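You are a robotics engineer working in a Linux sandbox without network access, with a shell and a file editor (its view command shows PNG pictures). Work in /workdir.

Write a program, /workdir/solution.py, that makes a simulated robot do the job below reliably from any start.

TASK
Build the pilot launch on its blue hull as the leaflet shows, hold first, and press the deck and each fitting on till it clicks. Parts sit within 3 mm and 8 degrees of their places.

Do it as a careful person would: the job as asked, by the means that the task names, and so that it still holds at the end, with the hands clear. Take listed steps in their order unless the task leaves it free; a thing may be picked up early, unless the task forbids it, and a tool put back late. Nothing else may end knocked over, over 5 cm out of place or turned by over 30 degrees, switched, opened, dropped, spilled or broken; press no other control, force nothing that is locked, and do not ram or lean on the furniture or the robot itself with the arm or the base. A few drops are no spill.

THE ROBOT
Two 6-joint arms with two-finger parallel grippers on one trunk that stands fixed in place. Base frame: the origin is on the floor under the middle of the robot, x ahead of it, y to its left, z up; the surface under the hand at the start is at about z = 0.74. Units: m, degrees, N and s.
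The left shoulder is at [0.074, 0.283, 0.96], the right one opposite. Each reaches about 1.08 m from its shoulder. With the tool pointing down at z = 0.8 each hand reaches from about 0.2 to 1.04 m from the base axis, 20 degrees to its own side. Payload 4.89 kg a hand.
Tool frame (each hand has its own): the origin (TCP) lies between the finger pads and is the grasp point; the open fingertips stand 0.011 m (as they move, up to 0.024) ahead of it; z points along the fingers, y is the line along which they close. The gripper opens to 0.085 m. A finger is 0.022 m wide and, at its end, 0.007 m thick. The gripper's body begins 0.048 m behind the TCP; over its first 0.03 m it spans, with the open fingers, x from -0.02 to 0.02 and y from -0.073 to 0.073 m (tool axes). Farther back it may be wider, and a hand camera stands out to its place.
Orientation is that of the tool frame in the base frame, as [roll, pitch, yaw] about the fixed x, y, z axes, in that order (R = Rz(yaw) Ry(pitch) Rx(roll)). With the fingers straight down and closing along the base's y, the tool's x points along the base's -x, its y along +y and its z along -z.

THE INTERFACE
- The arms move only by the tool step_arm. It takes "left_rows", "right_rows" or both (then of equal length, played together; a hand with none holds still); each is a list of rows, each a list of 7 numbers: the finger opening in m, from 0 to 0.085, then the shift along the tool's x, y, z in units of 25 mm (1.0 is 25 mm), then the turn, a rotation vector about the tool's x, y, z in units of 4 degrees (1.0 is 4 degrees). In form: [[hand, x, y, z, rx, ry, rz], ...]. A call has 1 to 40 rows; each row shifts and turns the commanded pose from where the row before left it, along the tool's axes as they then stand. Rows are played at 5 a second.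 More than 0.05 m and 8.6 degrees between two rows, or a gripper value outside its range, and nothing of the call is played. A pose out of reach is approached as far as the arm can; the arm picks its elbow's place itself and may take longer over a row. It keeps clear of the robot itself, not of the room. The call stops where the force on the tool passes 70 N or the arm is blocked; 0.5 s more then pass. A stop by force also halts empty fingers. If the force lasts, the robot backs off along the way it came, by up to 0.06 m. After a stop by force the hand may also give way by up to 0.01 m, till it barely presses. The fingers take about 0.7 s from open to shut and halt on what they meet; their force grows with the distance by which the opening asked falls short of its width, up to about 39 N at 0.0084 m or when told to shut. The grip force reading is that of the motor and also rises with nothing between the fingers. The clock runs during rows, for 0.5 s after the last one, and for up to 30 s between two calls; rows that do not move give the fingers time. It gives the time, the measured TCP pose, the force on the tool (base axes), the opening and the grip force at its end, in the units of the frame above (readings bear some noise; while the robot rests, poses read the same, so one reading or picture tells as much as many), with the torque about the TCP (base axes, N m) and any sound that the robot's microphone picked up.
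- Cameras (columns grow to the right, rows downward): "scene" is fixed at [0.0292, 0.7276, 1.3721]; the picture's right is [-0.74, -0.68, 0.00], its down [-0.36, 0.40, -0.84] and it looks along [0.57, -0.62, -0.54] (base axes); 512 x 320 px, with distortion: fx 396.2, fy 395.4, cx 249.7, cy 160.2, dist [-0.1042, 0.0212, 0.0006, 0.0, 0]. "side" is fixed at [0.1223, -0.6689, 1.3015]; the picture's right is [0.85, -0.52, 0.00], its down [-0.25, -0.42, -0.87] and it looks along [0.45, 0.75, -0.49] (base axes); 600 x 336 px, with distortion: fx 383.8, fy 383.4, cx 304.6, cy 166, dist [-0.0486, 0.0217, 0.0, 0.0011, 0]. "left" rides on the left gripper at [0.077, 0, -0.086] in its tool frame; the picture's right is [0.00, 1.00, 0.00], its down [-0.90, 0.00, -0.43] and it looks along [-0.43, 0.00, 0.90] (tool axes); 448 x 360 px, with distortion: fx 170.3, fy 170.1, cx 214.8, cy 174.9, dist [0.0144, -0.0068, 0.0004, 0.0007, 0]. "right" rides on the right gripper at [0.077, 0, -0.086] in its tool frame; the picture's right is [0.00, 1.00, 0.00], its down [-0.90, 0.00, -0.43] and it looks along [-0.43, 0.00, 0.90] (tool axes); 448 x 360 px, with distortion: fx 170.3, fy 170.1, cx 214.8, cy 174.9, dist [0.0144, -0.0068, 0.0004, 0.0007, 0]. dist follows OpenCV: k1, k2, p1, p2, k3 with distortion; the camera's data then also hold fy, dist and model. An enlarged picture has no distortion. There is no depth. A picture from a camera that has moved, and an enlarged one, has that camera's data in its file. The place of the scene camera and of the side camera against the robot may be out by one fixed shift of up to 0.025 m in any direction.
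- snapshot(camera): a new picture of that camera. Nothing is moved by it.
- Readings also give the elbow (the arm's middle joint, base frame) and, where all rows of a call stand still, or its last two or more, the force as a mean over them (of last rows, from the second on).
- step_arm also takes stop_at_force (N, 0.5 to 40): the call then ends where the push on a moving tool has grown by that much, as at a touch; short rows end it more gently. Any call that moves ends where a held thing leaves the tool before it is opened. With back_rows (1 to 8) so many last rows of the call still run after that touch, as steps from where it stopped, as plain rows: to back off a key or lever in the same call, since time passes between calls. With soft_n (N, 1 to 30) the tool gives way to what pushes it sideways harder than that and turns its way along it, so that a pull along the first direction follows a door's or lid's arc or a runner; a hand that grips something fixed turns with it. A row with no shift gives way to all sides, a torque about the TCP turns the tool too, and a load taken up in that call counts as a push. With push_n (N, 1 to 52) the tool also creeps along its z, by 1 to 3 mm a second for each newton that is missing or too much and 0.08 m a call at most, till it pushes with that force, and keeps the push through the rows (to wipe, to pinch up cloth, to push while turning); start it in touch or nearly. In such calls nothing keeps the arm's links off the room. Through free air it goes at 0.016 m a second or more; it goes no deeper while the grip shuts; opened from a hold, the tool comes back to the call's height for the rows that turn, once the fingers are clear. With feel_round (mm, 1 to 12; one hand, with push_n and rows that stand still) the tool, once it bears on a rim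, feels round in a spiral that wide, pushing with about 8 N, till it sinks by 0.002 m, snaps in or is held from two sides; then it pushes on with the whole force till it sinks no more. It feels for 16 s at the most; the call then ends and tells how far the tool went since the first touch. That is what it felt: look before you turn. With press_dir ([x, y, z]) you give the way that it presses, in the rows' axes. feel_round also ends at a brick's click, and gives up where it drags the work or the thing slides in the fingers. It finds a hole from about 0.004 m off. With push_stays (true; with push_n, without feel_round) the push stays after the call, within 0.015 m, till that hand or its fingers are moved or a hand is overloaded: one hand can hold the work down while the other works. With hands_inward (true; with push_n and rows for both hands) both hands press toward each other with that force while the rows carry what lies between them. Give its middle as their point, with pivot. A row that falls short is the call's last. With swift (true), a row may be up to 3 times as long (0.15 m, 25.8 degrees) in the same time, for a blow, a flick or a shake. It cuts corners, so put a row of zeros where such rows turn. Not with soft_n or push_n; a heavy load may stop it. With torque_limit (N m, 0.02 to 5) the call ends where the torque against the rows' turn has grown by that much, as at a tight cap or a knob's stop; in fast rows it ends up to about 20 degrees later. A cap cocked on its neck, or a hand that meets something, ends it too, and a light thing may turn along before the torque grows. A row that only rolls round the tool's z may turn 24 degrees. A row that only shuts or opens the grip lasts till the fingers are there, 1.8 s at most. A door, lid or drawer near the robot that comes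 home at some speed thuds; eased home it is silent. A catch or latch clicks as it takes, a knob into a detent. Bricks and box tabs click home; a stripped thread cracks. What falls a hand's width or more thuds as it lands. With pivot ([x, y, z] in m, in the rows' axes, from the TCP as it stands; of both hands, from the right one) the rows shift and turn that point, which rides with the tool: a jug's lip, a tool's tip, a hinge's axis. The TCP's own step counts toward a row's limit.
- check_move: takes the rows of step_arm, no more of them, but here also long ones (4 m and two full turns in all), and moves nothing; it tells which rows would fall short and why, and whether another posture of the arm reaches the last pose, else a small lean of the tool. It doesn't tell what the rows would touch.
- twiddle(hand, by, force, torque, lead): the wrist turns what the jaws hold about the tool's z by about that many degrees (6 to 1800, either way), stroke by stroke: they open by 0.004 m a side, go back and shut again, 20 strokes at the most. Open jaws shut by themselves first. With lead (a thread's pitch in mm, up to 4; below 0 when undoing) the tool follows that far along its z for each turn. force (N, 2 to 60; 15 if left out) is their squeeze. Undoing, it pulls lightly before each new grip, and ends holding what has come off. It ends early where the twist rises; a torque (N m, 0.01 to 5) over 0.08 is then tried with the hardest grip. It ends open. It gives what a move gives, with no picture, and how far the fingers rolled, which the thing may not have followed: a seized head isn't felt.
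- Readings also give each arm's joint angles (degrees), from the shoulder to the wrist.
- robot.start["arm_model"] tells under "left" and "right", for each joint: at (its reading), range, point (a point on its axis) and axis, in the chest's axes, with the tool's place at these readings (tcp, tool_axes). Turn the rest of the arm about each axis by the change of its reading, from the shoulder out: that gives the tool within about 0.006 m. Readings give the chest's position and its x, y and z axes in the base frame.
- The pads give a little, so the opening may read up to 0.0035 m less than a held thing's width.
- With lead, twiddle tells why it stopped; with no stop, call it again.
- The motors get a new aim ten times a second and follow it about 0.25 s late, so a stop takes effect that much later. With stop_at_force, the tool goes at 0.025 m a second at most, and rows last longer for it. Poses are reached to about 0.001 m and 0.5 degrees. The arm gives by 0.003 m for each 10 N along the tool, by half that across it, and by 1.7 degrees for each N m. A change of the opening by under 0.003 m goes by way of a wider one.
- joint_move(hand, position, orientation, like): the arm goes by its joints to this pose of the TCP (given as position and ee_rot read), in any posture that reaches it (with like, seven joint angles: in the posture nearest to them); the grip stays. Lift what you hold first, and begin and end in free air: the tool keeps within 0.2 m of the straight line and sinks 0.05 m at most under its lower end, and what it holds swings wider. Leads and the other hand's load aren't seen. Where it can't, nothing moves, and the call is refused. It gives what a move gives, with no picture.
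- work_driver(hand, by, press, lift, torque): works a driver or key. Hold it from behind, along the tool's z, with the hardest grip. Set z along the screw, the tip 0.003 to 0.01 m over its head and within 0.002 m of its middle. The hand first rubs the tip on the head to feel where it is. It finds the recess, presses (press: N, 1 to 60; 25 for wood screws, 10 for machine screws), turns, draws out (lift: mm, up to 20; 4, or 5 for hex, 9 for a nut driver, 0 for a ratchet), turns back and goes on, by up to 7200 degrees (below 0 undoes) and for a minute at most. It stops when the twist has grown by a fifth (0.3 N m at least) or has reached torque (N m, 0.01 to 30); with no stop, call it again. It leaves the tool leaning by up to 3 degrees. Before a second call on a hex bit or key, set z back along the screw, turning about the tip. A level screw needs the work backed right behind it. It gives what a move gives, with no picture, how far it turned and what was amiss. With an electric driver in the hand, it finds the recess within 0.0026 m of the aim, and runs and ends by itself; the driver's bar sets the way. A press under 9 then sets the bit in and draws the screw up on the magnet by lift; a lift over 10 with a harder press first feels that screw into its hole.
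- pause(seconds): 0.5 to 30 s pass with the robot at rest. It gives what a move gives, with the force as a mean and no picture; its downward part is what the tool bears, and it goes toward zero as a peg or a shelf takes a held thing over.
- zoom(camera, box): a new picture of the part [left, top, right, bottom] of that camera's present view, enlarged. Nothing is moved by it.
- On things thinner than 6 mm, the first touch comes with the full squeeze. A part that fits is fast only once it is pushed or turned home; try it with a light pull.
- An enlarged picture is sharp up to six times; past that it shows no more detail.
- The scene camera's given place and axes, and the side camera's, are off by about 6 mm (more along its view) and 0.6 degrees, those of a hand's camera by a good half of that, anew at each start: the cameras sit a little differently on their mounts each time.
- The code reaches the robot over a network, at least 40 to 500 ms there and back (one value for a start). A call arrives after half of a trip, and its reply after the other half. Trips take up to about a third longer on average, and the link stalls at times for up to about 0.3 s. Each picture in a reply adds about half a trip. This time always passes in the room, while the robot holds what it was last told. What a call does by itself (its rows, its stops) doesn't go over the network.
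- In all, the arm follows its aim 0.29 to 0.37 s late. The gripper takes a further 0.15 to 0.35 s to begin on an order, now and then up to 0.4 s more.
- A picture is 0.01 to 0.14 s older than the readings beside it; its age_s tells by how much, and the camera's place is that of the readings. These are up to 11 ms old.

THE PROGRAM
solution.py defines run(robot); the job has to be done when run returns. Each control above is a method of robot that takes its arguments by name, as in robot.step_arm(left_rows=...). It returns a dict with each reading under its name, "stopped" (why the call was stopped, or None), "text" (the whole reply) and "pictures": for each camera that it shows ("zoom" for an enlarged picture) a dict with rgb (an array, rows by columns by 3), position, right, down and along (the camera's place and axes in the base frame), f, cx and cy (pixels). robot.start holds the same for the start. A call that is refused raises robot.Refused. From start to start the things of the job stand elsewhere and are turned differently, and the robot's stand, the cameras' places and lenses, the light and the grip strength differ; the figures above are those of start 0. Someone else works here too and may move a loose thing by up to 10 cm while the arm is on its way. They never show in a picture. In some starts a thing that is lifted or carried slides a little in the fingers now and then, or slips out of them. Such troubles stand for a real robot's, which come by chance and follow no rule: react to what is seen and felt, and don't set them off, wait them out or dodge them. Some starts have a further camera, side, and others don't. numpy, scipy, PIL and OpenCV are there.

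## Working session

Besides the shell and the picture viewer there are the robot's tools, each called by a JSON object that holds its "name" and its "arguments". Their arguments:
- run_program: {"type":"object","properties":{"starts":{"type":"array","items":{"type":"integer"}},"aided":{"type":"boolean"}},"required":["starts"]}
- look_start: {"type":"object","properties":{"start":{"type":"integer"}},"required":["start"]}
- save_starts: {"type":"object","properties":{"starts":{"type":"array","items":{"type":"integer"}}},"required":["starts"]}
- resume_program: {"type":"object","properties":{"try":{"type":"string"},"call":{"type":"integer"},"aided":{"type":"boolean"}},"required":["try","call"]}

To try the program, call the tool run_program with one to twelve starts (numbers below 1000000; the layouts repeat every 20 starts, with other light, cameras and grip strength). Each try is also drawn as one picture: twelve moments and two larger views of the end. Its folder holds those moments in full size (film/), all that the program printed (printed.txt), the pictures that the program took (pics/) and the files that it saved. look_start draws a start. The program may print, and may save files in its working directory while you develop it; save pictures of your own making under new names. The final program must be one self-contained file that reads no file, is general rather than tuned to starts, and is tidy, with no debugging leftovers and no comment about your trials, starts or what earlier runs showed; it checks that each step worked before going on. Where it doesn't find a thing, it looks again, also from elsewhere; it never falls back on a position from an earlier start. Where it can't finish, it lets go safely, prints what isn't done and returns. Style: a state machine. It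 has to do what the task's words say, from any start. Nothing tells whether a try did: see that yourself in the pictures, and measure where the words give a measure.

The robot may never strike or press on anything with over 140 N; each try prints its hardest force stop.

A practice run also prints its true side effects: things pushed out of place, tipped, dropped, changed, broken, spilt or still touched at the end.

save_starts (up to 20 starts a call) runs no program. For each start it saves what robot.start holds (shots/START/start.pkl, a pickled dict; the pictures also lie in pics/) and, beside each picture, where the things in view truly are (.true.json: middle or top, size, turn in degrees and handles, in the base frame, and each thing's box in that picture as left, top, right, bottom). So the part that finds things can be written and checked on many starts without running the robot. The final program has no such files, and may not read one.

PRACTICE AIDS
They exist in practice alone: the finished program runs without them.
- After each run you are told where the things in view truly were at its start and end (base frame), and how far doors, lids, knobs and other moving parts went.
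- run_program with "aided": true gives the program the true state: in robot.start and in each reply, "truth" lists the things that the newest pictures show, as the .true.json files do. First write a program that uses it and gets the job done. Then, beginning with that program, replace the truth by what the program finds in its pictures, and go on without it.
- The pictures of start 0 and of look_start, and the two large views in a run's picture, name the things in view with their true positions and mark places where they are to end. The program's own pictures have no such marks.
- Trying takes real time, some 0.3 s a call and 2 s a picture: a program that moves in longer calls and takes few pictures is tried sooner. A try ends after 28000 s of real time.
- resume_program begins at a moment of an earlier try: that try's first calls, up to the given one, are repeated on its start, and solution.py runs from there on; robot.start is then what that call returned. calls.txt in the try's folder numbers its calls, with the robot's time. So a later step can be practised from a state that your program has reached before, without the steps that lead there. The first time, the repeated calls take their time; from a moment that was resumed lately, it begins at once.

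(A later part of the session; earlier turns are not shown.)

{"name": "run_program", "arguments": {"starts": [2,5,9,13]}}

```text
start 2: the program ran to its end; ended at 2575 s after 852 calls; force stops 0; side effects: none; picture: runs/020_start2/film.png
truly, at the start (base frame, m): steering servo middle [0.683, 0.359, 0.753], turned 65.0 degrees; launch motor middle [0.456, 0.299, 0.75], turned -123.0 degrees; launch battery middle [0.878, 0.349, 0.75], turned 21.0 degrees; trim weight middle [0.771, 0.263, 0.748], turned 44.0 degrees; main deck middle [0.514, 0.09, 0.758], turned -87.0 degrees; deck bollard middle [0.607, 0.282, 0.75], turned 2.0 degrees; deck bollard middle [0.571, 0.286, 0.75], turned -69.0 degrees; deck bollard middle [0.808, 0.081, 0.75], turned 60.0 degrees; deck bollard middle [0.724, 0.296, 0.75], turned -164.0 degrees; towing post middle [0.771, -0.146, 0.753], turned 159.0 degrees; anchor winch middle [0.533, -0.192, 0.753], turned 135.0 degrees; launch cabin middle [0.482, -0.078, 0.756], turned 28.0 degrees; life raft middle [0.819, -0.327, 0.753], turned -84.0 degrees; mushroom vent middle [0.734, -0.315, 0.75], turned 72.0 degrees; smoke stack middle [0.566, -0.269, 0.757], turned 0.0 degrees; wheelhouse middle [0.448, -0.356, 0.756], turned 124.0 degrees
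truly, at the end (base frame, m): steering servo middle [0.66, 0.072, 0.789], turned -90.0 degrees; launch motor middle [0.66, 0.028, 0.786], turned -90.0 degrees; launch battery middle [0.66, -0.034, 0.786], turned -90.0 degrees; trim weight middle [0.661, -0.084, 0.784], turned -90.0 degrees; main deck middle [0.503, 0.028, 0.756], turned -62.0 degrees; deck bollard middle [0.607, 0.282, 0.75], turned 2.0 degrees; deck bollard middle [0.571, 0.286, 0.75], turned -69.0 degrees; deck bollard middle [0.808, 0.081, 0.75], turned 60.0 degrees; deck bollard middle [0.724, 0.296, 0.75], turned -164.0 degrees; towing post middle [0.771, -0.146, 0.753], turned 159.0 degrees; anchor winch middle [0.533, -0.192, 0.753], turned 135.0 degrees; launch cabin middle [0.479, -0.081, 0.756], turned 28.0 degrees; life raft middle [0.819, -0.327, 0.753], turned -84.0 degrees; mushroom vent middle [0.734, -0.315, 0.75], turned 72.0 degrees; smoke stack middle [0.566, -0.269, 0.757], turned 0.0 degrees; wheelhouse middle [0.448, -0.356, 0.756], turned 124.0 degrees
SKIP the deck wouldn't go in place
Not done, as the deck wouldn't go in place: bollard, bollard, bollard, bollard, winch, towing post, life raft, cabin, smoke stack, vent, wheelhouse, roof, radar dome, mast
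sim 2575 s, cpu 701 s

start 5: the program ran to its end; ended at 5674 s after 2281 calls; force stops 0; side effects: none; picture: runs/020_start5/film.png
truly, at the start (base frame, m): steering servo middle [0.814, 0.307, 0.753], turned 79.0 degrees; launch motor middle [0.572, 0.324, 0.75], turned 118.0 degrees; launch battery middle [0.799, 0.359, 0.75], turned -4.0 degrees; trim weight middle [0.899, 0.207, 0.748], turned -79.0 degrees; main deck middle [0.612, 0.175, 0.758], turned -97.0 degrees; deck bollard middle [0.523, 0.408, 0.75], turned 121.0 degrees; deck bollard middle [0.727, 0.399, 0.75], turned 99.0 degrees; deck bollard middle [0.74, 0.504, 0.75], turned -47.0 degrees; deck bollard middle [0.884, 0.284, 0.75], turned -29.0 degrees; towing post middle [0.575, -0.103, 0.753], turned 36.0 degrees; anchor winch middle [0.806, -0.159, 0.753], turned 8.0 degrees; launch cabin middle [0.623, 0.021, 0.756], turned -7.0 degrees; life raft middle [0.794, -0.21, 0.753], turned 58.0 degrees; mushroom vent middle [0.657, -0.249, 0.75], turned -25.0 degrees; smoke stack middle [0.793, -0.26, 0.757], turned -59.0 degrees; wheelhouse middle [0.601, -0.18, 0.756], turned -163.0 degrees
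truly, at the end (base frame, m): steering servo middle [0.76, 0.173, 0.789], turned -90.0 degrees; launch motor middle [0.76, 0.128, 0.786], turned -90.0 degrees; launch battery middle [0.76, 0.066, 0.786], turned 90.0 degrees; trim weight middle [0.76, 0.018, 0.784], turned -90.0 degrees; main deck middle [0.76, 0.095, 0.829], turned -90.0 degrees; deck bollard middle [0.725, 0.242, 0.82], turned 31.0 degrees; deck bollard middle [0.795, 0.242, 0.82], turned -2.0 degrees; deck bollard middle [0.795, -0.03, 0.82], turned 164.0 degrees; deck bollard middle [0.725, -0.03, 0.82], turned 43.0 degrees; towing post middle [0.76, 0.222, 0.823], turned 142.0 degrees; anchor winch middle [0.76, -0.057, 0.823], turned 90.0 degrees; launch cabin middle [0.76, 0.055, 0.837], turned -90.0 degrees; life raft middle [0.76, 0.179, 0.833], turned -90.0 degrees; mushroom vent middle [0.76, 0.086, 0.857], turned -31.0 degrees; smoke stack middle [0.76, 0.135, 0.857], turned 19.0 degrees; wheelhouse middle [0.76, 0.043, 0.863], turned -90.0 degrees
SKIP the radar dome wouldn't go in place
Not done: every part is in place, but a catch has popped and wouldn't click again.
sim 5674 s, cpu 633 s

start 9: the program ran to its end; ended at 4852 s after 2132 calls; force stops 0; side effects: none; picture: runs/020_start9/film.png
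truly, at the start (base frame, m): steering servo middle [0.482, 0.198, 0.753], turned 14.0 degrees; launch motor middle [0.536, 0.238, 0.75], turned 81.0 degrees; launch battery middle [0.71, 0.223, 0.75], turned 97.0 degrees; trim weight middle [0.857, 0.135, 0.748], turned -113.0 degrees; main deck middle [0.545, 0.065, 0.758], turned -88.0 degrees; deck bollard middle [0.531, 0.313, 0.75], turned -44.0 degrees; deck bollard middle [0.621, 0.024, 0.75], turned 69.0 degrees; deck bollard middle [0.77, 0.238, 0.75], turned 146.0 degrees; deck bollard middle [0.531, 0.353, 0.75], turned 78.0 degrees; towing post middle [0.829, -0.066, 0.753], turned 80.0 degrees; anchor winch middle [0.689, -0.322, 0.753], turned -14.0 degrees; launch cabin middle [0.514, -0.125, 0.756], turned -68.0 degrees; life raft middle [0.593, -0.11, 0.753], turned 128.0 degrees; mushroom vent middle [0.889, -0.333, 0.75], turned -104.0 degrees; smoke stack middle [0.864, 0.004, 0.757], turned 130.0 degrees; wheelhouse middle [0.574, -0.234, 0.756], turned -44.0 degrees
truly, at the end (base frame, m): steering servo middle [0.586, 0.243, 0.753], turned -180.0 degrees; launch motor middle [0.688, 0.066, 0.791], turned -92.0 degrees; launch battery middle [0.711, -0.033, 0.786], turned 91.0 degrees; trim weight middle [0.712, -0.083, 0.784], turned 90.0 degrees; main deck middle [0.71, -0.005, 0.829], turned -90.0 degrees; deck bollard middle [0.674, 0.142, 0.82], turned -118.0 degrees; deck bollard middle [0.677, -0.13, 0.82], turned 23.0 degrees; deck bollard middle [0.744, 0.143, 0.82], turned 171.0 degrees; deck bollard middle [0.747, -0.129, 0.82], turned -26.0 degrees; towing post middle [0.709, 0.122, 0.823], turned 176.0 degrees; anchor winch middle [0.712, -0.157, 0.823], turned 90.0 degrees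; launch cabin middle [0.711, -0.045, 0.837], turned -90.0 degrees; life raft middle [0.71, 0.079, 0.833], turned 91.0 degrees; mushroom vent middle [0.711, -0.014, 0.857], turned -112.0 degrees; smoke stack middle [0.71, 0.035, 0.857], turned 95.0 degrees; wheelhouse middle [0.711, -0.057, 0.863], turned -89.0 degrees
SKIP the motor wasn't found
SKIP the servo wouldn't go in place
The pilot launch is built.
sim 4852 s, cpu 657 s

start 13: the program ran to its end; ended at 3590 s after 1383 calls; force stops 0; side effects: pl roof on the floor; picture: runs/020_start13/film.png
truly, at the start (base frame, m): steering servo middle [0.532, 0.25, 0.753], turned 153.0 degrees; launch motor middle [0.709, 0.335, 0.75], turned 12.0 degrees; launch battery middle [0.655, 0.196, 0.75], turned 80.0 degrees; trim weight middle [0.891, 0.137, 0.748], turned -139.0 degrees; main deck middle [0.603, 0.008, 0.758], turned -76.0 degrees; deck bollard middle [0.652, 0.256, 0.75], turned 58.0 degrees; deck bollard middle [0.802, 0.178, 0.75], turned 80.0 degrees; deck bollard middle [0.71, 0.273, 0.75], turned 81.0 degrees; deck bollard middle [0.873, 0.013, 0.75], turned -93.0 degrees; towing post middle [0.628, -0.448, 0.753], turned 120.0 degrees; anchor winch middle [0.993, -0.388, 0.753], turned -122.0 degrees; launch cabin middle [0.704, -0.318, 0.756], turned 146.0 degrees; life raft middle [0.749, -0.432, 0.753], turned -128.0 degrees; mushroom vent middle [0.599, -0.305, 0.75], turned 51.0 degrees; smoke stack middle [0.979, -0.248, 0.757], turned -116.0 degrees; wheelhouse middle [0.851, -0.339, 0.756], turned -71.0 degrees
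truly, at the end (base frame, m): steering servo middle [0.76, 0.023, 0.789], turned 90.0 degrees; launch motor middle [0.76, -0.022, 0.786], turned -90.0 degrees; launch battery middle [0.76, -0.083, 0.786], turned 90.0 degrees; trim weight middle [0.759, -0.133, 0.784], turned -90.0 degrees; main deck middle [0.76, -0.055, 0.829], turned -90.0 degrees; deck bollard middle [0.725, 0.092, 0.82], turned -17.0 degrees; deck bollard middle [0.795, 0.092, 0.82], turned 95.0 degrees; deck bollard middle [0.795, -0.18, 0.82], turned 58.0 degrees; deck bollard middle [0.725, -0.18, 0.82], turned 26.0 degrees; towing post middle [0.76, 0.072, 0.823], turned -163.0 degrees; anchor winch middle [0.76, -0.207, 0.823], turned -90.0 degrees; launch cabin middle [0.76, -0.095, 0.837], turned -90.0 degrees; life raft middle [0.76, 0.029, 0.833], turned -90.0 degrees; mushroom vent middle [0.76, -0.064, 0.857], turned 37.0 degrees; smoke stack middle [1.178, -0.392, 0.753], turned 140.0 degrees; wheelhouse middle [0.76, -0.107, 0.863], turned -90.0 degrees
SKIP the smoke stack wasn't found
SKIP the roof wasn't found
Not done, as the roof wasn't found: radar dome, mast
sim 3590 s, cpu 545 s
```

```bash
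cd /workdir && ls && ls runs | tail -30 && cat mk.sh && wc -l src/*.py
```

```text
base.py
body.py
cache_fit_resting.pkl
cache_locate.pkl
cache_pinpoint.pkl
cal.pkl
cal.py
cal2.pkl
dev
e1.py
e2.py
e3.py
e4.py
e5.py
e6.py
e7.py
ed.py
ends.pkl
extra.pkl
fit1.py
fit2.py
fit3.py
fit4.py
fit5.py
fit6.py
fit7.py
geofit.py
hull0.pkl
hull1.pkl
leaf.pkl
leaf.py
lib.py
mk.sh
mont.py
mounts0.pkl
o0.txt
o1.txt
ortho.py
pics
plantest.py
pops.py
pops2.py
rec.py
rect.py
runs
shots
solution.py
src
src_015
src_019
start0
summ.py
t1.py
t10.py
t11.py
t12.py
t13.py
t14.py
t15.py
t16.py
t17.py
t18.py
t19.py
t2.py
t20.py
t21.py
t22.py
t23.py
t24.py
t25.py
t26.py
t27.py
t28.py
t29.py
t3.py
t30.py
t31.py
t32.py
t33.py
t34.py
t35.py
t36.py
t37.py
t38.py
t39.py
t4.py
t40.py
t5.py
t6.py
t7.py
t8.py
t9.py
tb.py
tones.pkl
tones.py
015_start8
015_start9
016_start1
016_start16
016_start17
016_start3
016_start4
016_start8
017_start3
017_start8
018_start21
018_start22
018_start23
018_start24
018_start25
018_start26
018_start27
018_start28
018_start29
018_start30
018_start31
018_start32
019_start13
019_start2
019_start5
019_start9
020_start13
020_start2
020_start5
020_start9
#!/bin/sh
cd /workdir
if [ "$1" = final ]; then cat src/*.py > solution.py; else cat src/*.py dev/log.py > solution.py; fi
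python3 -c "import ast;ast.parse(open('solution.py').read())" && wc -l solution.py
    86 src/a_head.py
   123 src/b_shape.py
   124 src/c_parts.py
   115 src/d_view.py
   193 src/e_arm.py
    80 src/f_hull.py
    82 src/g_tone.py
   105 src/h_room.py
   233 src/i_find.py
   172 src/j_fit.py
   228 src/k_plan.py
   503 src/z_main.py
  2044 total
```

```bash
cd /workdir && cat src/z_main.py
```

```text
# ---------------------------------------------------------------- the job

STATIONS = [(0.14, 0.12), (-0.15, 0.12), (-0.15, 0.36), (0.14, 0.36)]
HIGH_LOOKS = [(0.55, 0.10, 0.48), (0.70, 0.25, 0.42), (0.45, 0.30, 0.48)]
SWEEPS = [((-0.04, 0, 0.40), 0.33), ((-0.12, 0.08, 0.36), 0.2), ((0.02, -0.08, 0.36), 0.12)]
TRIES_PER_PART = 18
PRESSES = (1.2, 1.8, 2.5, 3.5, 5, 7)
SEATED, ON_STUD, EMPTY_GAP = 2.5 * MM, 6.2 * MM, 3 * MM


class Builder:
    """The state machine. Each state is a method that does one step, checks it and returns the next state."""

    def __init__(self, robot):
        self.robot = robot
        self.arms = [Arm(robot, hand) for hand in HANDS]
        self.places = [(kind, pose(np.array(seat) * MM)) for kind in KIT for seat in sorted(kind.seats)]
        self.high_looks = list(HIGH_LOOKS)
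        self.hull = self.leaflet = self.table = self.trouble = None
        self.albums, self.wides, self.tiles = [], [], []
        self.loose, self.fitted = [], []
        self.leads, self.examined, self.to_press = [], [], []
        self.lead = self.plan = self.grasp_view = self.grasp_gap = None
        self.holding = False
        self.tries = self.searches = self.presses = self.clicks_before = self.latched_before = 0

    def run(self):
        state = self.find_hull
        while state:
            try:
                state = state()
            except self.robot.Refused as refusal:
                state = self.report if self.trouble else self.give_up(f"a call was refused ({refusal})")

    # What is known of the table and the boat

    @property
    def seated(self):
        """The part whose turn it is, as it will sit on the boat."""
        kind, seat = self.places[0]
        return Thing(kind, self.hull @ seat)

    def fixtures(self):
        return [(shape, frame) for shape, frame in ((HULL, self.hull), (LEAFLET, self.leaflet)) if frame is not None]

    def bodies(self, without=None):
        things = [thing for thing in self.loose + self.fitted if thing is not without]
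        return self.fixtures() + [thing.body for thing in things]

    def bearers(self):
        """The fitted parts that will carry the next one, from the top down."""
        return [thing for thing in reversed(self.fitted) if thing.kind.clicks and thing.carries(self.seated)]

    def missing(self):
        return list((Counter(kind for kind, _ in self.places) - Counter(thing.kind for thing in self.loose)).elements())

    def spots_for(self, thing, relief):
        return free_spots(thing.kind.shape, relief, self.table, (self.arms[0].base[0] + 0.45, 0))

    def clicks(self):
        return sum(arm.clicks for arm in self.arms)

    def latched(self):
        """How many catches hold, going by the clicks and pops that were heard."""
        return sum(arm.clicks - arm.pops for arm in self.arms)

    def open_catches(self):
        return sum(thing.kind.clicks for thing in self.fitted) - self.latched()

    def height_over_goal(self):
        return self.plan.arm.tool[2, 3] - (self.plan.goal @ self.plan.hold)[2, 3]

    def is_home(self):
        if self.plan.thing.kind.clicks:
            return self.latched() > self.latched_before and self.height_over_goal() < 3 * SEATED
        return self.height_over_goal() < SEATED and self.plan.arm.force[2] > 1

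    def has_lost_part(self):
        arm = self.plan.arm
        return "left the tool" in str(arm.stopped) or arm.gap < EMPTY_GAP

    # Moves that several states share

    def travel(self, arm, target, load=NO_LOAD):
        """Takes the hand over everything to the target, or to a safe height above it; tells whether it arrived."""
        for other in self.arms:
            if other is not arm and not self.park(other):
                return False
        relief = Relief(self.bodies())
        route = relief.route(arm, relief.raised(arm, target, load), load, 0.025 if len(load) else 0.04)
        return route is not None and arm.follow(route)

    def park(self, arm):
        if apart(arm.tool, arm.rest)[0] < 0.03:
            return True
        route = Relief(self.bodies()).route(arm, arm.rest, NO_LOAD, 0.04) if self.fixtures() else None
        return arm.follow(route or arm.path([arm.rest], 0.04))

    def look_round(self, arm, middle):
        """Four overlapping pictures of the table round this point."""
        return [arm.look(middle + (x, y, 0) + box_corners((-0.11, -0.09, 0), (0.11, 0.09, 0)), self.bodies())
                for x in (-0.075, 0.075) for y in (-0.06, 0.06)]

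    def look_at(self, arm, thing, margin):
        return arm.look(surroundings(thing, margin), self.bodies(thing))

    def come_near(self, arm, target):
        """Lowers the tool, ever more slowly, to just over the target; tells whether it got there freely."""
        for height, stride in ((0.022, 0.005), (0.012, 0.0015)):
            if arm.tool[2, 3] - target[2, 3] > height + 0.002 and not arm.lower(target, [height], stride, 4):
                return False
        for _ in range(3):
            if not arm.lower(target, [0.009], 0.001, 2.5):
                return False
            if np.linalg.norm((target - arm.tool)[:2, 3]) < 0.5 * MM:
                break
        return True

    def press(self, thing, forces):
        """Presses on a part with the fingertips, harder and harder till it clicks; tells whether it felt seated."""
        pressing = plan_pressing(self.arms, thing, Relief(self.bodies()))
        if not pressing:
            return False
        arm, tool, arm.opening = pressing
        if not self.travel(arm, tool):
            return False
        clicks, felt = self.clicks(), False
        if self.come_near(arm, tool):
            for force in forces:
                felt = not arm.lower(tool, [-0.005], 0.00025, force) or self.clicks() > clicks
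                if not felt or self.clicks() > clicks:
                    break
        height = arm.tool[2, 3] - tool[2, 3]
        arm.trim()
        arm.rise(0.03)
        return felt and height < SEATED

    def let_go(self):
        arm = self.plan.arm
        if np.linalg.norm(arm.force) > 2:
            arm.bear(0.5)
        arm.set_fingers(max(self.plan.width, arm.gap) + RELEASE_PLAY)
        arm.trim()
        arm.rise(Thing(self.plan.thing.kind, arm.tool @ inverse(self.plan.hold)).height + 0.02)
        self.holding = False

    def give_up(self, trouble):
        self.trouble = trouble
        return self.set_aside if self.holding else self.withdraw

    def look_for(self, point, *guesses):
        """Lists where to seek a part: at the guesses, round this point, on its seat, then all over boat and table."""
        relief, on_boat = Relief(self.bodies()), carry(self.hull, np.outer(range(-130, 131, 65), (MM, 0, 0)))
        on_boat[:, 2] = relief.under(on_boat)
        stations = [self.hull[:3, 3] + (x, side * y, 0) for side in (1, -1) for x, y in STATIONS]
        farther = [*[(place, (self.examine, Thing(self.seated.kind, pose(place)))) for place in on_boat],
                   *[(place, (self.sweep, place)) for place in stations]]
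        farther.sort(key=lambda lead: np.linalg.norm((lead[0] - point)[:2]))
        self.leads = [*[(self.examine, guess) for guess in guesses], (self.sweep, np.append(point[:2], TABLE)),
                      (self.examine, self.seated), *[lead for _, lead in farther]]
        self.examined = []
        return self.withdraw if self.trouble else self.choose

    # States: finding hull and parts

    def find_hull(self):
        pictures = self.robot.start["pictures"]
        self.hull = spot_hull([View(pictures[arm.hand], arm.tool, arm.mount, [(gripper(arm.gap), arm.tool)])
                               for arm in self.arms])
        return self.look_for_hull if self.hull is None else self.tour

    def look_for_hull(self):
        if not self.high_looks:
            return self.give_up("the hull wasn't found")
        (x, y, z), views, self.hull = self.high_looks.pop(0), [], None
        for arm, other in (self.arms, self.arms[::-1]):
            self.park(other)
            arm.move(stance(arm, np.array([x, arm.side * y, TABLE + z]), 0, 15))
            views.append(arm.look(box_corners((0.3, -0.8, TABLE), (1.2, 0.8, TABLE))))
        self.hull = spot_hull(views)
        return self.look_for_hull if self.hull is None else self.tour

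    def tour(self):
        """Each hand takes pictures of the hull from all sides, and of its half of the table."""
        self.albums, self.wides, self.tiles = [], [], []
        for arm, other in (self.arms, self.arms[::-1]):
            if not self.park(other):
                return self.give_up(f"the {other.hand} arm is blocked")
            album, wides, mirror = [], [], np.array([1, arm.side, 1])
            for offset, yaw, lean in HULL_LOOKS:
                arm.move(stance(arm, self.hull[:3, 3] + mirror * offset, arm.side * yaw, lean))
                album += [arm.look(carry(self.hull, end)) for end in HULL_ENDS]
            for station in STATIONS:
                middle = self.hull[:3, 3] + mirror * (*station, 0)
                arm.move(stance(arm, middle + mirror * (0, -0.04, 0.40), 90 * arm.side))
                wides.append(arm.look(middle + box_corners((-0.19, -0.16, 0), (0.19, 0.16, 0))))
                self.tiles += [(arm, view) for view in self.look_round(arm, middle)]
            arm.tint = wood_tint(wides)
            self.albums.append(album + wides)
            self.wides += [(arm, view) for view in wides]
        return self.measure_hull

    def measure_hull(self):
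        hull, mounts, met = calibrate(self.albums, self.hull)
        if met < 0.6:
            return self.look_for_hull
        self.hull = hull
        for arm, mount in zip(self.arms, mounts):
            arm.mount = mount
        return self.survey

    def survey(self):
        """Finds the leaflet and the parts in the pictures of the tour."""
        for arm, view in self.wides + self.tiles:
            view.frame, view.bodies[1:] = view.tool @ CAMERA @ arm.mount, self.fixtures()
        self.leaflet = spot_leaflet([Colours(view, arm.tint) for arm, view in self.wides], self.hull)
        found, bare = [], Relief([])
        for arm, view in self.tiles:
            view.bodies[1:] = self.fixtures()
            colours = Colours(view, arm.tint)
            found += [thing for kind in KIT for thing in colours.candidates(kind, np.eye(3), bare)]
        self.loose = sort_out(found, self.missing(), self.hull, 0.3)
        self.table = np.array([*carry(self.hull, HULL.corners)[:, :2], *[thing.middle[:2] for thing in self.loose]])
        return self.look_for(self.hull[:3, 3])

    def sweep(self):
        """Looks down on the table round a point for anything like the missing parts, lying in any way."""
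        arm = self.arms[int(self.lead[1] < 0)]
        arm.opening = OPEN
        offset, least = SWEEPS[self.searches]
        if self.travel(arm, stance(arm, self.lead + offset, 0)):
            pictures = [Colours(view, arm.tint) for view in self.look_round(arm, self.lead)]
            relief = Relief(self.bodies())
            found = [thing for colours, kind in product(pictures, dict.fromkeys(self.missing()))
                     for rest in rests(kind) for thing in colours.candidates(kind, rest, relief)
                     if not any(old.kind is kind and np.linalg.norm(old.middle - thing.middle) < 0.02
                                for old in self.examined)]
            self.leads[:0] = [(self.examine, thing) for thing in sort_out(found, 3 * self.missing(), self.hull, least)]
        return self.choose

    def examine(self):
        """Looks closely from all round whether a missing part is near the lead, and how it lies."""
        guess, views = self.lead, []
        if guess.kind not in self.missing():
            return self.choose
        arm, reach = self.arms[int(guess.middle[1] < 0)], guess.kind.shape.radius + 0.04
        arm.opening = OPEN
        for yaw in arm.bearing(guess.middle) + np.array([-135, -45, 45, 135]):
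            if self.travel(arm, stance(arm, guess.middle + turn([0, 0, yaw]) @ (-0.13, 0, 0.24), yaw)):
                views.append(arm.look(guess.middle + reach * np.vstack([np.eye(3), -np.eye(3)]), self.bodies()))
        thing = views and locate(views, arm.tint, guess, Relief(self.bodies()))
        self.examined.append(guess)
        if thing and not any(map(thing.overlaps, self.fitted)):
            rivals = list(filter(thing.overlaps, self.loose))
            if not any(rival.kind is thing.kind or is_there(views, arm.tint, rival) for rival in rivals):
                self.loose = [other for other in self.loose if other not in rivals]
                self.loose.append(Thing(thing.kind, thing.frame, failed_picks=guess.failed_picks))
        return self.choose

    # States: taking a part

    def choose(self):
        """Seeks what is missing first; then takes up the next part, a fallen one of its kind before the others."""
        if self.missing() and self.leads:
            state, self.lead = self.leads.pop(0)
            return state
        kind = self.seated.kind
        things = [thing for thing in self.loose if thing.kind is kind]
        if not things:
            self.searches += 1
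            if self.searches == len(SWEEPS):
                return self.give_up(f"the {kind.name} wasn't found")
            return self.look_for(self.hull[:3, 3])
        self.tries += 1
        if self.tries > TRIES_PER_PART:
            return self.give_up(f"the {kind.name} wouldn't go in place")
        if self.presses < 3 and any(thing.sits_on(self.seated.frame) for thing in things):
            return self.press_on
        self.lead = min(things, key=lambda thing: (thing.upright and thing.bottom < TABLE + MM,
                                                   carry(inverse(self.hull), thing.middle)[0]))
        self.plan = self.plan_for(self.lead)
        return self.approach if self.plan else self.drag

    def plan_for(self, thing):
        relief = Relief(self.bodies(thing))
        return (thing.upright and plan_fitting(self.arms, thing, self.seated.frame, relief)
                or plan_relay(self.arms, thing, relief, self.spots_for(thing, relief)))

    def drag(self):
        """Draws a part that the fingers can't get round a little way off under the fingertips, and looks again."""
        thing = self.lead
        dragging = plan_dragging(self.arms, thing, Relief(self.bodies(thing)), self.tries - 1)
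        if dragging:
            arm, tool, shift = dragging
            arm.opening = 0
            if self.travel(arm, tool) and self.come_near(arm, tool) and not arm.lower(tool, [-0.006], 0.0005, 1.5):
                arm.play(arm.path([shifted(arm.aim, shift)], 0.0015), push_n=2.5)
                arm.trim()
            arm.rise(0.03)
        self.loose.remove(thing)
        return self.look_for(thing.middle, thing)

    def approach(self):
        """Goes over the part and looks whether, and exactly where, it is there."""
        arm, thing = self.plan.arm, self.plan.thing
        pick = thing.frame @ self.plan.hold
        arm.opening = self.plan.width + self.plan.play
        if not self.travel(arm, lookout(pick)):
            thing.failed_picks.append(pick)
            return self.choose
        frame = pinpoint(self.look_at(arm, thing, 0.015), arm.tint, thing)
        if frame is None:
            self.loose.remove(thing)
            return self.look_for(thing.middle)
        thing.frame = frame
        self.plan = self.plan_for(thing)
        if not self.plan or self.plan.arm is not arm:
            return self.choose
        distance, angle = apart(pick, frame @ self.plan.hold)
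        return self.reach_down if distance < 0.012 and angle < 16 else self.choose

    def reach_down(self):
        """Brings the open fingers round the part and looks whether it stands between them."""
        plan, arm, thing = self.plan, self.plan.arm, self.plan.thing
        pick, clear = thing.frame @ plan.hold, thing.height + 0.004
        arm.opening = plan.width + plan.play
        if arm.move(over(pick, clear + 0.004), 0.02) and all(arm.lower(pick, [h], 0.004, 4) for h in (clear, 0)):
            match = fit_resting(self.look_at(arm, thing, 0.006), thing, 0.004)
            pick = match.thing.frame @ plan.hold
            distance, angle = apart(pick, arm.tool)
            if match.met > 0.42 and distance < 0.005 and angle < 5:
                thing.frame = match.thing.frame
                if distance > 0.002:
                    arm.lower(pose(pick[:3, 3], arm.aim[:3, :3]), [0], 0.001, 4)
                return self.grasp
        arm.rise(clear + 0.01)
        return self.miss_pick

    def grasp(self):
        plan, arm, thing = self.plan, self.plan.arm, self.plan.thing
        arm.set_fingers(0)
        if not (plan.width - 0.004 if plan.to_seat else plan.width / 2) < arm.gap < plan.width + 0.004:
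            self.let_go()
            return self.miss_pick
        self.grasp_view, self.grasp_gap = self.look_at(arm, thing, 0.006), arm.gap
        match = fit_resting(self.grasp_view, thing, 0.0015)
        plan.hold = hold_once_shut(plan.hold, arm.tool, (match.thing if match.met > 0.5 else thing).frame)
        self.loose.remove(thing)
        self.holding = True
        return self.carry_over if plan.to_seat else self.draw_out

    def miss_pick(self):
        """Notes a pick that failed. After every other one the part is examined anew."""
        thing = self.plan.thing
        thing.failed_picks.append(thing.frame @ self.plan.hold)
        if len(thing.failed_picks) % 2:
            return self.choose
        self.loose.remove(thing)
        return self.look_for(thing.middle, thing)

    def draw_out(self):
        """Gently draws a part out of its corner, along the fingers; one that sticks is let go."""
        arm, thing = self.plan.arm, self.plan.thing
        free = arm.play(arm.path([arm.aim @ pose((0, 0, -0.025))], 0.004), stop_at_force=8)
        if self.has_lost_part():
            return self.lose_part
        if free:
            return self.carry_over
        self.let_go()
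        thing.failed_picks.append(thing.frame @ self.plan.hold)
        return self.look_for(thing.middle, thing)

    def carry_over(self):
        plan = self.plan
        load = carry(inverse(plan.hold), cloud(plan.thing.kind.shape))
        arrived = self.travel(plan.arm, plan.goal @ plan.hold, load)
        if self.has_lost_part():
            return self.lose_part
        if not plan.to_seat:
            return self.set_down
        return self.check_hold if arrived else self.set_aside

    def check_hold(self):
        """Looks whether the part still sits in the fingers as it was taken, and allows for its sliding down."""
        plan, arm = self.plan, self.plan.arm
        then, now = (Thing(plan.thing.kind, tool @ inverse(plan.hold)) for tool in (self.grasp_view.tool, arm.tool))
        slide, agreement = slide_between(self.grasp_view, self.look_at(arm, now, 0.006), then)
        if agreement < 0.2 or abs(arm.gap - self.grasp_gap) > 1.5 * MM:
            return self.set_aside
        plan.hold = inverse(shifted(now.frame, -slide * UP)) @ arm.tool
        return self.insert

    def set_aside(self):
        """Takes the part to a free spot, or else back to where it was, to be taken afresh."""
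        plan, kind, relief = self.plan, self.plan.thing.kind, Relief(self.bodies())
        _, frame = min(ways_down(kind, plan.hold, plan.width), key=by_cost, default=(0, np.eye(4)))
        spots = self.spots_for(plan.thing, relief)
        _, goal = best_stand(plan.arm, kind.shape, plan.hold, plan.width, frame, relief, spots)
        plan.goal, plan.to_seat = plan.thing.frame if goal is None else goal, False
        return self.carry_over

    def set_down(self):
        plan, arm = self.plan, self.plan.arm
        goal = plan.goal @ plan.hold
        if np.linalg.norm((goal - arm.tool)[:2, 3]) > 0.015:
            goal = pose((*arm.tool[:2, 3], goal[2, 3]), arm.tool[:3, :3])
        if self.come_near(arm, goal):
            arm.lower(goal, [-MM], 0.0007, 2)
        thing = Thing(plan.thing.kind, goal @ inverse(plan.hold))
        self.let_go()
        return self.look_for(thing.middle, thing)

    def lose_part(self):
        """Makes sure that the fingers are empty before the search begins."""
        arm = self.plan.arm
        arm.rise(0.04)
        self.holding = arm.gap > EMPTY_GAP
        return self.set_aside if self.holding else self.look_for(arm.tool[:3, 3])

    # States: fitting a part

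    def insert(self):
        """Presses a part into the hull. Onto another part it is only started, as the arm could pull that one loose."""
        plan, arm = self.plan, self.plan.arm
        goal, on_part = plan.goal @ plan.hold, bool(self.bearers())
        if self.come_near(arm, goal):
            if on_part:
                arm.lower(goal, [ON_STUD], 0.0005, 1.2)
            else:
                arm.lower(goal, [-0.002], 0.0007, 2.5)
                for force in np.linspace(3, 7, 12):
                    if not (self.is_home() or self.has_lost_part() or self.height_over_goal() < -2 * SEATED):
                        arm.bear(force)
        if self.has_lost_part():
            return self.lose_part
        highest = ON_STUD + 1.5 * MM if on_part else 2 * SEATED
        return self.release if self.height_over_goal() < highest else self.back_off

    def back_off(self):
        self.plan.arm.trim()
        self.plan.arm.rise(0.02)
        return self.lose_part if self.has_lost_part() else self.set_aside

    def release(self):
        self.let_go()
        self.loose.append(self.seated)
        self.presses = 0
        clicked = self.seated.kind.clicks and self.latched() > self.latched_before
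        return self.book if clicked else self.press_on

    def press_on(self):
        """Presses the part home with the fingertips; of one that doesn't click they only feel the height."""
        seated = self.seated
        felt = self.press(seated, PRESSES[:4 + self.presses] if seated.kind.clicks else PRESSES[:1])
        self.presses += 1
        if felt and (self.clicks() > self.clicks_before or not seated.kind.clicks):
            return self.book
        self.take_off_list(seated)
        return self.look_for(seated.middle, seated)

    def take_off_list(self, seated):
        self.loose = [thing for thing in self.loose if not (thing.kind is seated.kind and thing.sits_on(seated.frame))]

    def book(self):
        """Counts the part as fitted, and notes what carries it in case a catch has popped."""
        last = self.seated
        self.to_press = 2 * [*self.bearers(), last]
        self.take_off_list(last)
        self.fitted.append(last)
        self.places.pop(0)
        return self.check_catches

    def check_catches(self):
        if self.open_catches() > 0 and self.to_press:
            return self.press_again
        self.tries = self.searches = self.presses = 0
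        self.clicks_before, self.latched_before = self.clicks(), self.latched()
        return self.choose if self.places else self.withdraw

    def press_again(self):
        self.press(self.to_press.pop(0), PRESSES[:4])
        return self.check_catches

    # States: the end

    def withdraw(self):
        for arm in self.arms:
            self.park(arm)
        return self.report

    def report(self):
        if self.places:
            print(f"Not done, as {self.trouble}:", ", ".join(kind.name for kind, _ in self.places))
        elif self.open_catches() > 0:
            print("Not done: every part is in place, but a catch has popped and wouldn't click again.")
        else:
            print("The pilot launch is built.")


def run(robot):
    Builder(robot).run()
```

```bash
cd /workdir && cat summ.py | head -60; cat dev/drop.py; python3 summ.py runs/020_start13 | cut -c1-400 | tail -70
```

```text
import pickle,sys,re,numpy as np
QUIET=('choose','reach_down','grasp','carry_over','check_hold','release','book','check_catches','find_hull','tour','measure_hull','survey','report','draw_out','withdraw')
if __name__=='__main__':
  full='-a' in sys.argv
  for d in [a for a in sys.argv[1:] if a[0]!='-']:
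    print('==',d,open(d+'/printed.txt').read().strip().replace('\n',' / ')[:400]);line='';goal=None;odd=False;st='';last='';fmax=0
    def flush():
        if odd or full:print(' ',line)
    for l in open(d+'/events.txt'):
        l=l.rstrip()
        m=re.match(r'(\d+)s #(\d+) (\w+) ?(.*)',l)
        if m:
            if st in('insert','press_on','press_again'):line+=' F%.0f %s'%(fmax,last)
            st=m[3];fmax=0;last=''
            if st=='approach':
                flush();odd=False
                a=re.match(r'(.*) (left|right) at .* cost (\S+) lean (\S+) width (\S+) final (\S+)',m[4]);line='#%s %s %s%s%s'%(m[2],a[1][:9],a[2][0],' L'+a[4] if a[4]!='0/0' else '','' if a[6]=='True' else ' RELAY w%s c%s'%(a[5],a[3]));goal=None
            elif st=='insert':goal=np.array(re.findall(r'-?[\d.]+',m[4]),float);line+=' |'
            elif st=='press_on':line+=' P'
            elif st=='examine':line+=' <ex#%s %s>'%(m[2],m[4].split('like ')[1]);odd=True;goal=None
            elif st not in QUIET:line+=' <%s>'%st;odd=True;goal=None
        elif 'PRESS' in l:
            if 'NOWAY' in l:line+=' NOWAY';odd=True
            else:goal=np.array(re.findall(r'-?[\d.]+',l),float);line+=' '+l.split()[1] if st=='press_again' else ''
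        elif 'pinpoint' in l:
            line+=' pin'+l.split()[2 if 'moved' in l else 1];odd|='GONE' in l
        elif 'slide' in l and 'agree' in l:
            v=l.split();line+=' sl%s/%s'%(v[1],v[3]);odd|=abs(float(v[1]))>1 or float(v[3])<.3
        elif 'locate' in l:line+=' NONE' if 'NONE' in l else ' FOUND'+l[l.index('['):l.index(' like')]
        elif 'fit_resting' in l:
            v=re.findall(r'-?[\d.]+',l.split(' d ')[1]);odd|=float(v[4])<.5
            line+=' %s(%s,%s %s)'%(st[0],v[0],v[1],v[4])
        elif l.startswith('     #'):
            v=re.search(r'\} \[(.*?)\] F \[(.*?)\]',l);p=np.array(v[1].split(),float);f=np.array(v[2].split(),float)
            heard=re.findall(r'heard: ([a-z, ]*?)(?: stopped|$| the | on )',l);stop=re.findall(r'stopped.*?: (.*)',l)
            if goal is not None and('stop_at' in l or ' 3 {}' in l):last='[%.1f %.1f %.1f]'%tuple(p-goal)
            fmax=max(fmax,np.linalg.norm(f))
            if heard:line+=' '+heard[0].upper().replace(' ','');odd|=heard[0]!='snap'
            if stop and not('changed by' in stop[0] and st in('insert','set_down','press_again','press_on')):line+=' {%s:%s}'%(st,stop[0][:40]);odd=True
            elif stop and goal is not None:line+=' t%.1f'%(p-goal)[2]
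        elif 'hull' in l or 'found' in l:line+=' '+l.strip();odd|=full
        else:line+=' '+l.strip();odd=True
    flush()

_rng=[None];_dropped=set();_SALT=1;_SHARE=1.0
_carry=Builder.carry_over
def carry_over(self):
    plan,arm=self.plan,self.plan.arm;key=len(self.places)
    if _rng[0] is None:_rng[0]=np.random.default_rng(int(self.hull[0,3]*1e6)+_SALT)
    rng=_rng[0]
    if not plan.to_seat or key in _dropped:return _carry(self)
    _dropped.add(key)
    if rng.random()>_SHARE:return _carry(self)
    load=carry(inverse(plan.hold),cloud(plan.thing.kind.shape));relief=Relief(self.bodies())
    for other in self.arms:
        if other is not arm:self.park(other)
    route=relief.route(arm,relief.raised(arm,plan.goal@plan.hold,load),load,0.025);route+=route[-1:]*2
    at=np.array([carry(inverse(self.hull),T[:3,3]) for T in route])
    on=np.flatnonzero(np.abs(at[:,1])<np.interp(at[:,0],*np.transpose(np.array(HALF_BEAM)*MM),left=-1,right=-1)+0.015)
    k=max(1,int(rng.choice(on))-2)
    rows=arm.rows(arm.aim,(route+route[-1:]*3)[:k+3])
    for row in rows[-3:]:row[0]=min(OPEN,plan.width+0.014)
    if len(rows)>40:arm.read(self.robot.step_arm(**{arm.hand+'_rows':rows[:-30]}));rows=rows[-30:]
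    arm.read(self.robot.step_arm(**{arm.hand+'_rows':rows}));arm.opening=0;arm.aim=arm.tool
    _say('     DROPPED',plan.thing.kind.name,_r(carry(inverse(self.hull),arm.tool[:3,3])*1e3,0))
    return self.lose_part
Builder.carry_over=carry_over
_gu=Builder.give_up
def give_up(self,trouble):
    if self.holding or self.hull is None or len(self.places)<2 or 'refused' in trouble:return _gu(self,trouble)
    print('SKIP',trouble);_say('     SKIP',trouble);kind=self.places.pop(0)[0];self.leads=[];self.tries=self.presses=self.searches=0
    self.clicks_before,self.latched_before=self.clicks(),self.latched()
    return _gu(self,trouble) if kind.name in('deck','cabin','wheelhouse','roof') else self.choose
Builder.give_up=give_up
SWEEPS=SWEEPS[:1]
== runs/020_start13 SKIP the smoke stack wasn't found / SKIP the roof wasn't found / Not done, as the roof wasn't found: radar dome, mast / sim 3590 s, cpu 545 s
  #80 trim weig l L10/10 pin1.1 r(-0.2,0.2 0.99) g(-0.2,0.6 0.94) DROPPED trim weight [74 0 126] <lose_part> <sweep> <ex#98 0.34> NONE <ex#106 1.00> FOUND[0.759 -0.133 0.782] up[0.15 0.01 0.99]
  #114 trim weig l L10/19 RELAY w34 c14.5 pin0.7 r(0.2,-0.5 0.71) g(0.0,1.2 0.59) <set_down> <ex#132 1.00> FOUND[0.563 0.167 0.748] up[-0.00 -0.00 1.00]
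  #169 battery r pin0.5 r(0.5,0.1 0.96) g(-0.2,-0.9 0.92) DROPPED battery [30 0 117] <lose_part> <sweep> <ex#184 0.90> FOUND[0.746 -0.047 0.792] up[0.00 0.00 1.00]
  #194 battery l RELAY w56 c0.7 pin1.6 r(-0.3,0.0 0.84) g(0.1,0.1 0.92) <set_down> <ex#211 1.00> FOUND[0.594 0.181 0.750] up[-0.00 0.00 1.00]
  #250 motor l pin0.9 r(0.6,-0.1 0.75) g(-0.4,-0.8 0.65) DROPPED motor [-27 1 104] <lose_part> <sweep> <ex#267 0.34> FOUND[0.760 -0.022 0.786] up[0.00 -0.00 1.00] P t-0.4 F2 [-0.6 0.3 -0.4]
  #282 servo l pin0.9 r(0.0,-0.0 0.99) g(-0.2,0.6 0.91) DROPPED servo [-94 -18 125] <lose_part> <sweep> <ex#298 0.85> FOUND[0.712 0.072 0.823] up[0.00 0.00 1.00]
  #333 deck l pin0.8 r(0.1,-0.0 0.83) g(-0.1,1.5 0.86) DROPPED deck [-42 0 130] <lose_part> <sweep> <ex#349 0.57> FOUND[0.760 -0.055 0.829] up[0.00 -0.00 1.00] P SNAP t0.4 t0.4 t0.4 t0.4 F1 [-0.2 0.0 0.4]
  #365 bollard l pin0.2 r(-0.1,0.1 0.79) g(-0.1,0.6 0.82) DROPPED bollard [-149 -34 122] <lose_part> <sweep> <ex#381 0.75> FOUND[0.739 0.338 0.747] up[0.99 0.00 0.11]
  #389 bollard l L18/65 RELAY w16 c5.8 pin0.1 r(0.3,0.0 0.77) g(-2.8,-1.6 0.70) <set_down> <ex#405 1.00> FOUND[0.577 0.000 0.750] up[0.00 0.00 1.00]
  #429 bollard l pin0.7 r(-0.2,-0.0 0.81) g(-0.2,-0.2 0.69) DROPPED bollard [-146 35 124] <lose_part> <sweep> <ex#444 0.81> FOUND[0.785 0.163 0.747] up[1.00 0.00 0.10]
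  #452 bollard l L10/65 RELAY w16 c7.0 pin0.1 r(4.3,3.6 0.00) <miss_pick>
  #459 bollard l L10/65 RELAY w16 c11.0 pin0.2 r(4.3,3.6 0.00) <miss_pick> <ex#466 1.00> FOUND[0.785 0.164 0.747] up[0.99 0.00 0.11]
  #474 bollard l L10/65 RELAY w16 c14.9 pin0.3 r(4.3,3.6 0.00) <miss_pick>
  #481 bollard l L10/65 RELAY w16 c18.9 pin0.1 r(4.3,3.6 0.00) <miss_pick> <ex#488 1.00> FOUND[0.785 0.163 0.748] up[0.99 0.00 0.12]
  #496 bollard l L10/65 RELAY w16 c22.8 pin0.1 r(4.3,3.6 0.00) <miss_pick>
  #503 bollard l L10/3 RELAY w16 c22.4 pin0.0 r(0.3,0.2 0.88) g(0.2,-0.9 0.86) {carry_over:the held thing left the tool; the comman} <lose_part> <sweep> <ex#519 0.34> FOUND[0.818 0.202 0.747] up[1.00 -0.00 0.10]
  #527 bollard l L18/65 RELAY w16 c5.8 pin0.2 r(0.1,0.0 0.71) g(-0.9,-0.2 0.75) <set_down> <ex#542 1.00> FOUND[0.578 0.076 0.750] up[0.00 0.00 1.00]
  #566 bollard l L10/10 pin1.2 r(2.8,-4.9 0.00) <miss_pick>
  #573 bollard l L10/10 pin0.7 r(-0.1,0.1 0.72) g(-0.1,-0.3 0.68) DROPPED bollard [86 -9 136] <lose_part> <sweep> <ex#589 0.70> FOUND[0.779 -0.189 0.817] up[0.99 -0.00 0.13]
  #597 bollard r L7/0 RELAY w20 c23.8 pin0.3 r(0.4,-0.1 0.73) g(-0.1,0.5 0.81) <set_down> <ex#614 1.00> FOUND[0.581 0.071 0.747] up[1.00 -0.00 0.09]
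  #623 bollard l L18/65 RELAY w16 c5.7 pin0.6 r(-0.4,0.3 0.76) g(-2.1,0.7 0.60) <set_down> <ex#640 1.00> FOUND[0.578 0.076 0.750] up[0.00 0.00 1.00]
  #665 bollard r pin0.2 r(0.1,-0.0 0.75) g(0.0,-0.6 0.78) DROPPED bollard [110 19 134] <lose_part> <sweep> <ex#680 0.38> FOUND[0.741 -0.131 0.836] up[0.00 0.00 1.00]
  #704 winch r L20/20 pin0.2 r(0.7,-0.1 0.94) g(-0.3,-0.3 0.93) DROPPED winch [158 0 125] <lose_part> <sweep> <ex#719 0.57> FOUND[0.760 -0.207 0.824] up[0.00 -0.00 1.00] P t1.4 SNAP t0.5 F1 [0.5 0.7 0.5]
  #733 towing po r pin0.7 r(-0.3,-0.1 0.70) g(0.0,0.1 0.70) DROPPED towing post [-128 1 129] <lose_part> <sweep> <ex#749 0.59> FOUND[0.760 0.072 0.825] up[0.00 0.00 1.00] P SNAP t0.2 t0.2 t0.2 t0.2 F2 [0.0 0.5 0.2]
  #765 life raft r pin0.4 r(0.2,0.1 0.96) g(0.1,0.5 0.90) DROPPED life raft [33 -3 142] <lose_part> <sweep> <ex#781 0.68> FOUND[0.754 -0.132 0.839] up[0.00 0.00 1.00]
  #814 cabin r pin1.1 r(0.1,-0.2 0.82) g(-0.1,0.4 0.77) DROPPED cabin [39 -1 131] <lose_part> <sweep> <ex#829 0.71> FOUND[0.746 -0.133 0.840] up[-0.14 0.03 0.99] <ex#837 0.70> FOUND[0.746 -0.133 0.840] up[-0.14 0.03 0.99] <ex#845 0.68> FOUND[0.746 -0.133 0.840] up[-0.14 0.03 0.99] <ex#853 1.00> NONE <ex#861 1.00> FOUND[0.746 -0.133 0.840] up[-0.00 0.00 1.00]
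  #869 cabin r pin1.7 r(1.7,-0.3 0.44) g(-0.2,0.1 0.43) sl0.0/0.81 | t12.5 F1 [-0.2 -0.2 12.5] <back_off> <set_aside> <set_down> <ex#888 1.00> FOUND[0.556 -0.010 0.756] up[-0.00 -0.00 1.00]
  #920 smoke sta r L10/10 pin2.6 r(0.1,0.2 0.98) g(-0.1,-0.6 0.96) DROPPED smoke stack [28 62 156] <lose_part> <sweep> <ex#935 1.00> NONE <ex#943 1.00> NONE <ex#951 1.00> NONE <ex#959 1.00> NONE <ex#968 1.00> NONE <sweep> <sweep> <ex#988 1.00> NONE <sweep> <sweep> <sweep> <sweep> <sweep> <ex#1025 0.44> NONE <ex#1033 0.36> NONE <sweep> SKIP the smoke stack wasn't found
  #1046 vent r L10/10 pin1.1 r(0.0,0.0 0.93) g(-0.1,0.3 0.92) DROPPED vent [61 -35 157] <lose_part> <sweep> <ex#1062 0.62> FOUND[0.614 -0.075 0.748] up[0.99 0.00 0.17]
  #1070 vent l L10/65 RELAY w18 c6.5 pin0.4 r(-0.1,0.1 0.86) g(-2.0,-0.9 0.85) <set_down> <ex#1086 1.00> FOUND[0.577 0.000 0.751] up[0.00 0.00 1.00]
  #1119 wheelhous r pin0.5 r(0.2,-0.3 0.91) g(-0.0,0.8 0.91) DROPPED wheelhouse [91 16 161] <lose_part> <sweep> <ex#1134 0.59> FOUND[0.927 0.010 0.757] up[-0.00 -0.00 1.00]
  #1143 wheelhous r L18/18 RELAY w52 c5.8 pin0.3 r(0.0,0.0 0.81) g(0.0,0.3 0.78) <set_down> <ex#1161 1.00> FOUND[0.585 -0.008 0.756] up[0.00 0.00 1.00]
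  #1194 roof r pin2.3 r(0.2,0.2 0.79) g(0.2,-1.0 0.79) THUD DROPPED roof [53 -0 182] <lose_part> THUD,THUD <sweep> <ex#1209 1.00> NONE <ex#1217 1.00> NONE <ex#1225 1.00> NONE <ex#1233 1.00> NONE <ex#1242 1.00> NONE <sweep> <sweep> <ex#1262 0.47> NONE <ex#1270 0.41> NONE <ex#1279 1.00> NONE <sweep> <sweep> <ex#1298 0.41> NONE <ex#1306 0.39> NONE <ex#1314 0.38> NONE <sweep> <sweep> <ex#1333 0.42> NO
```

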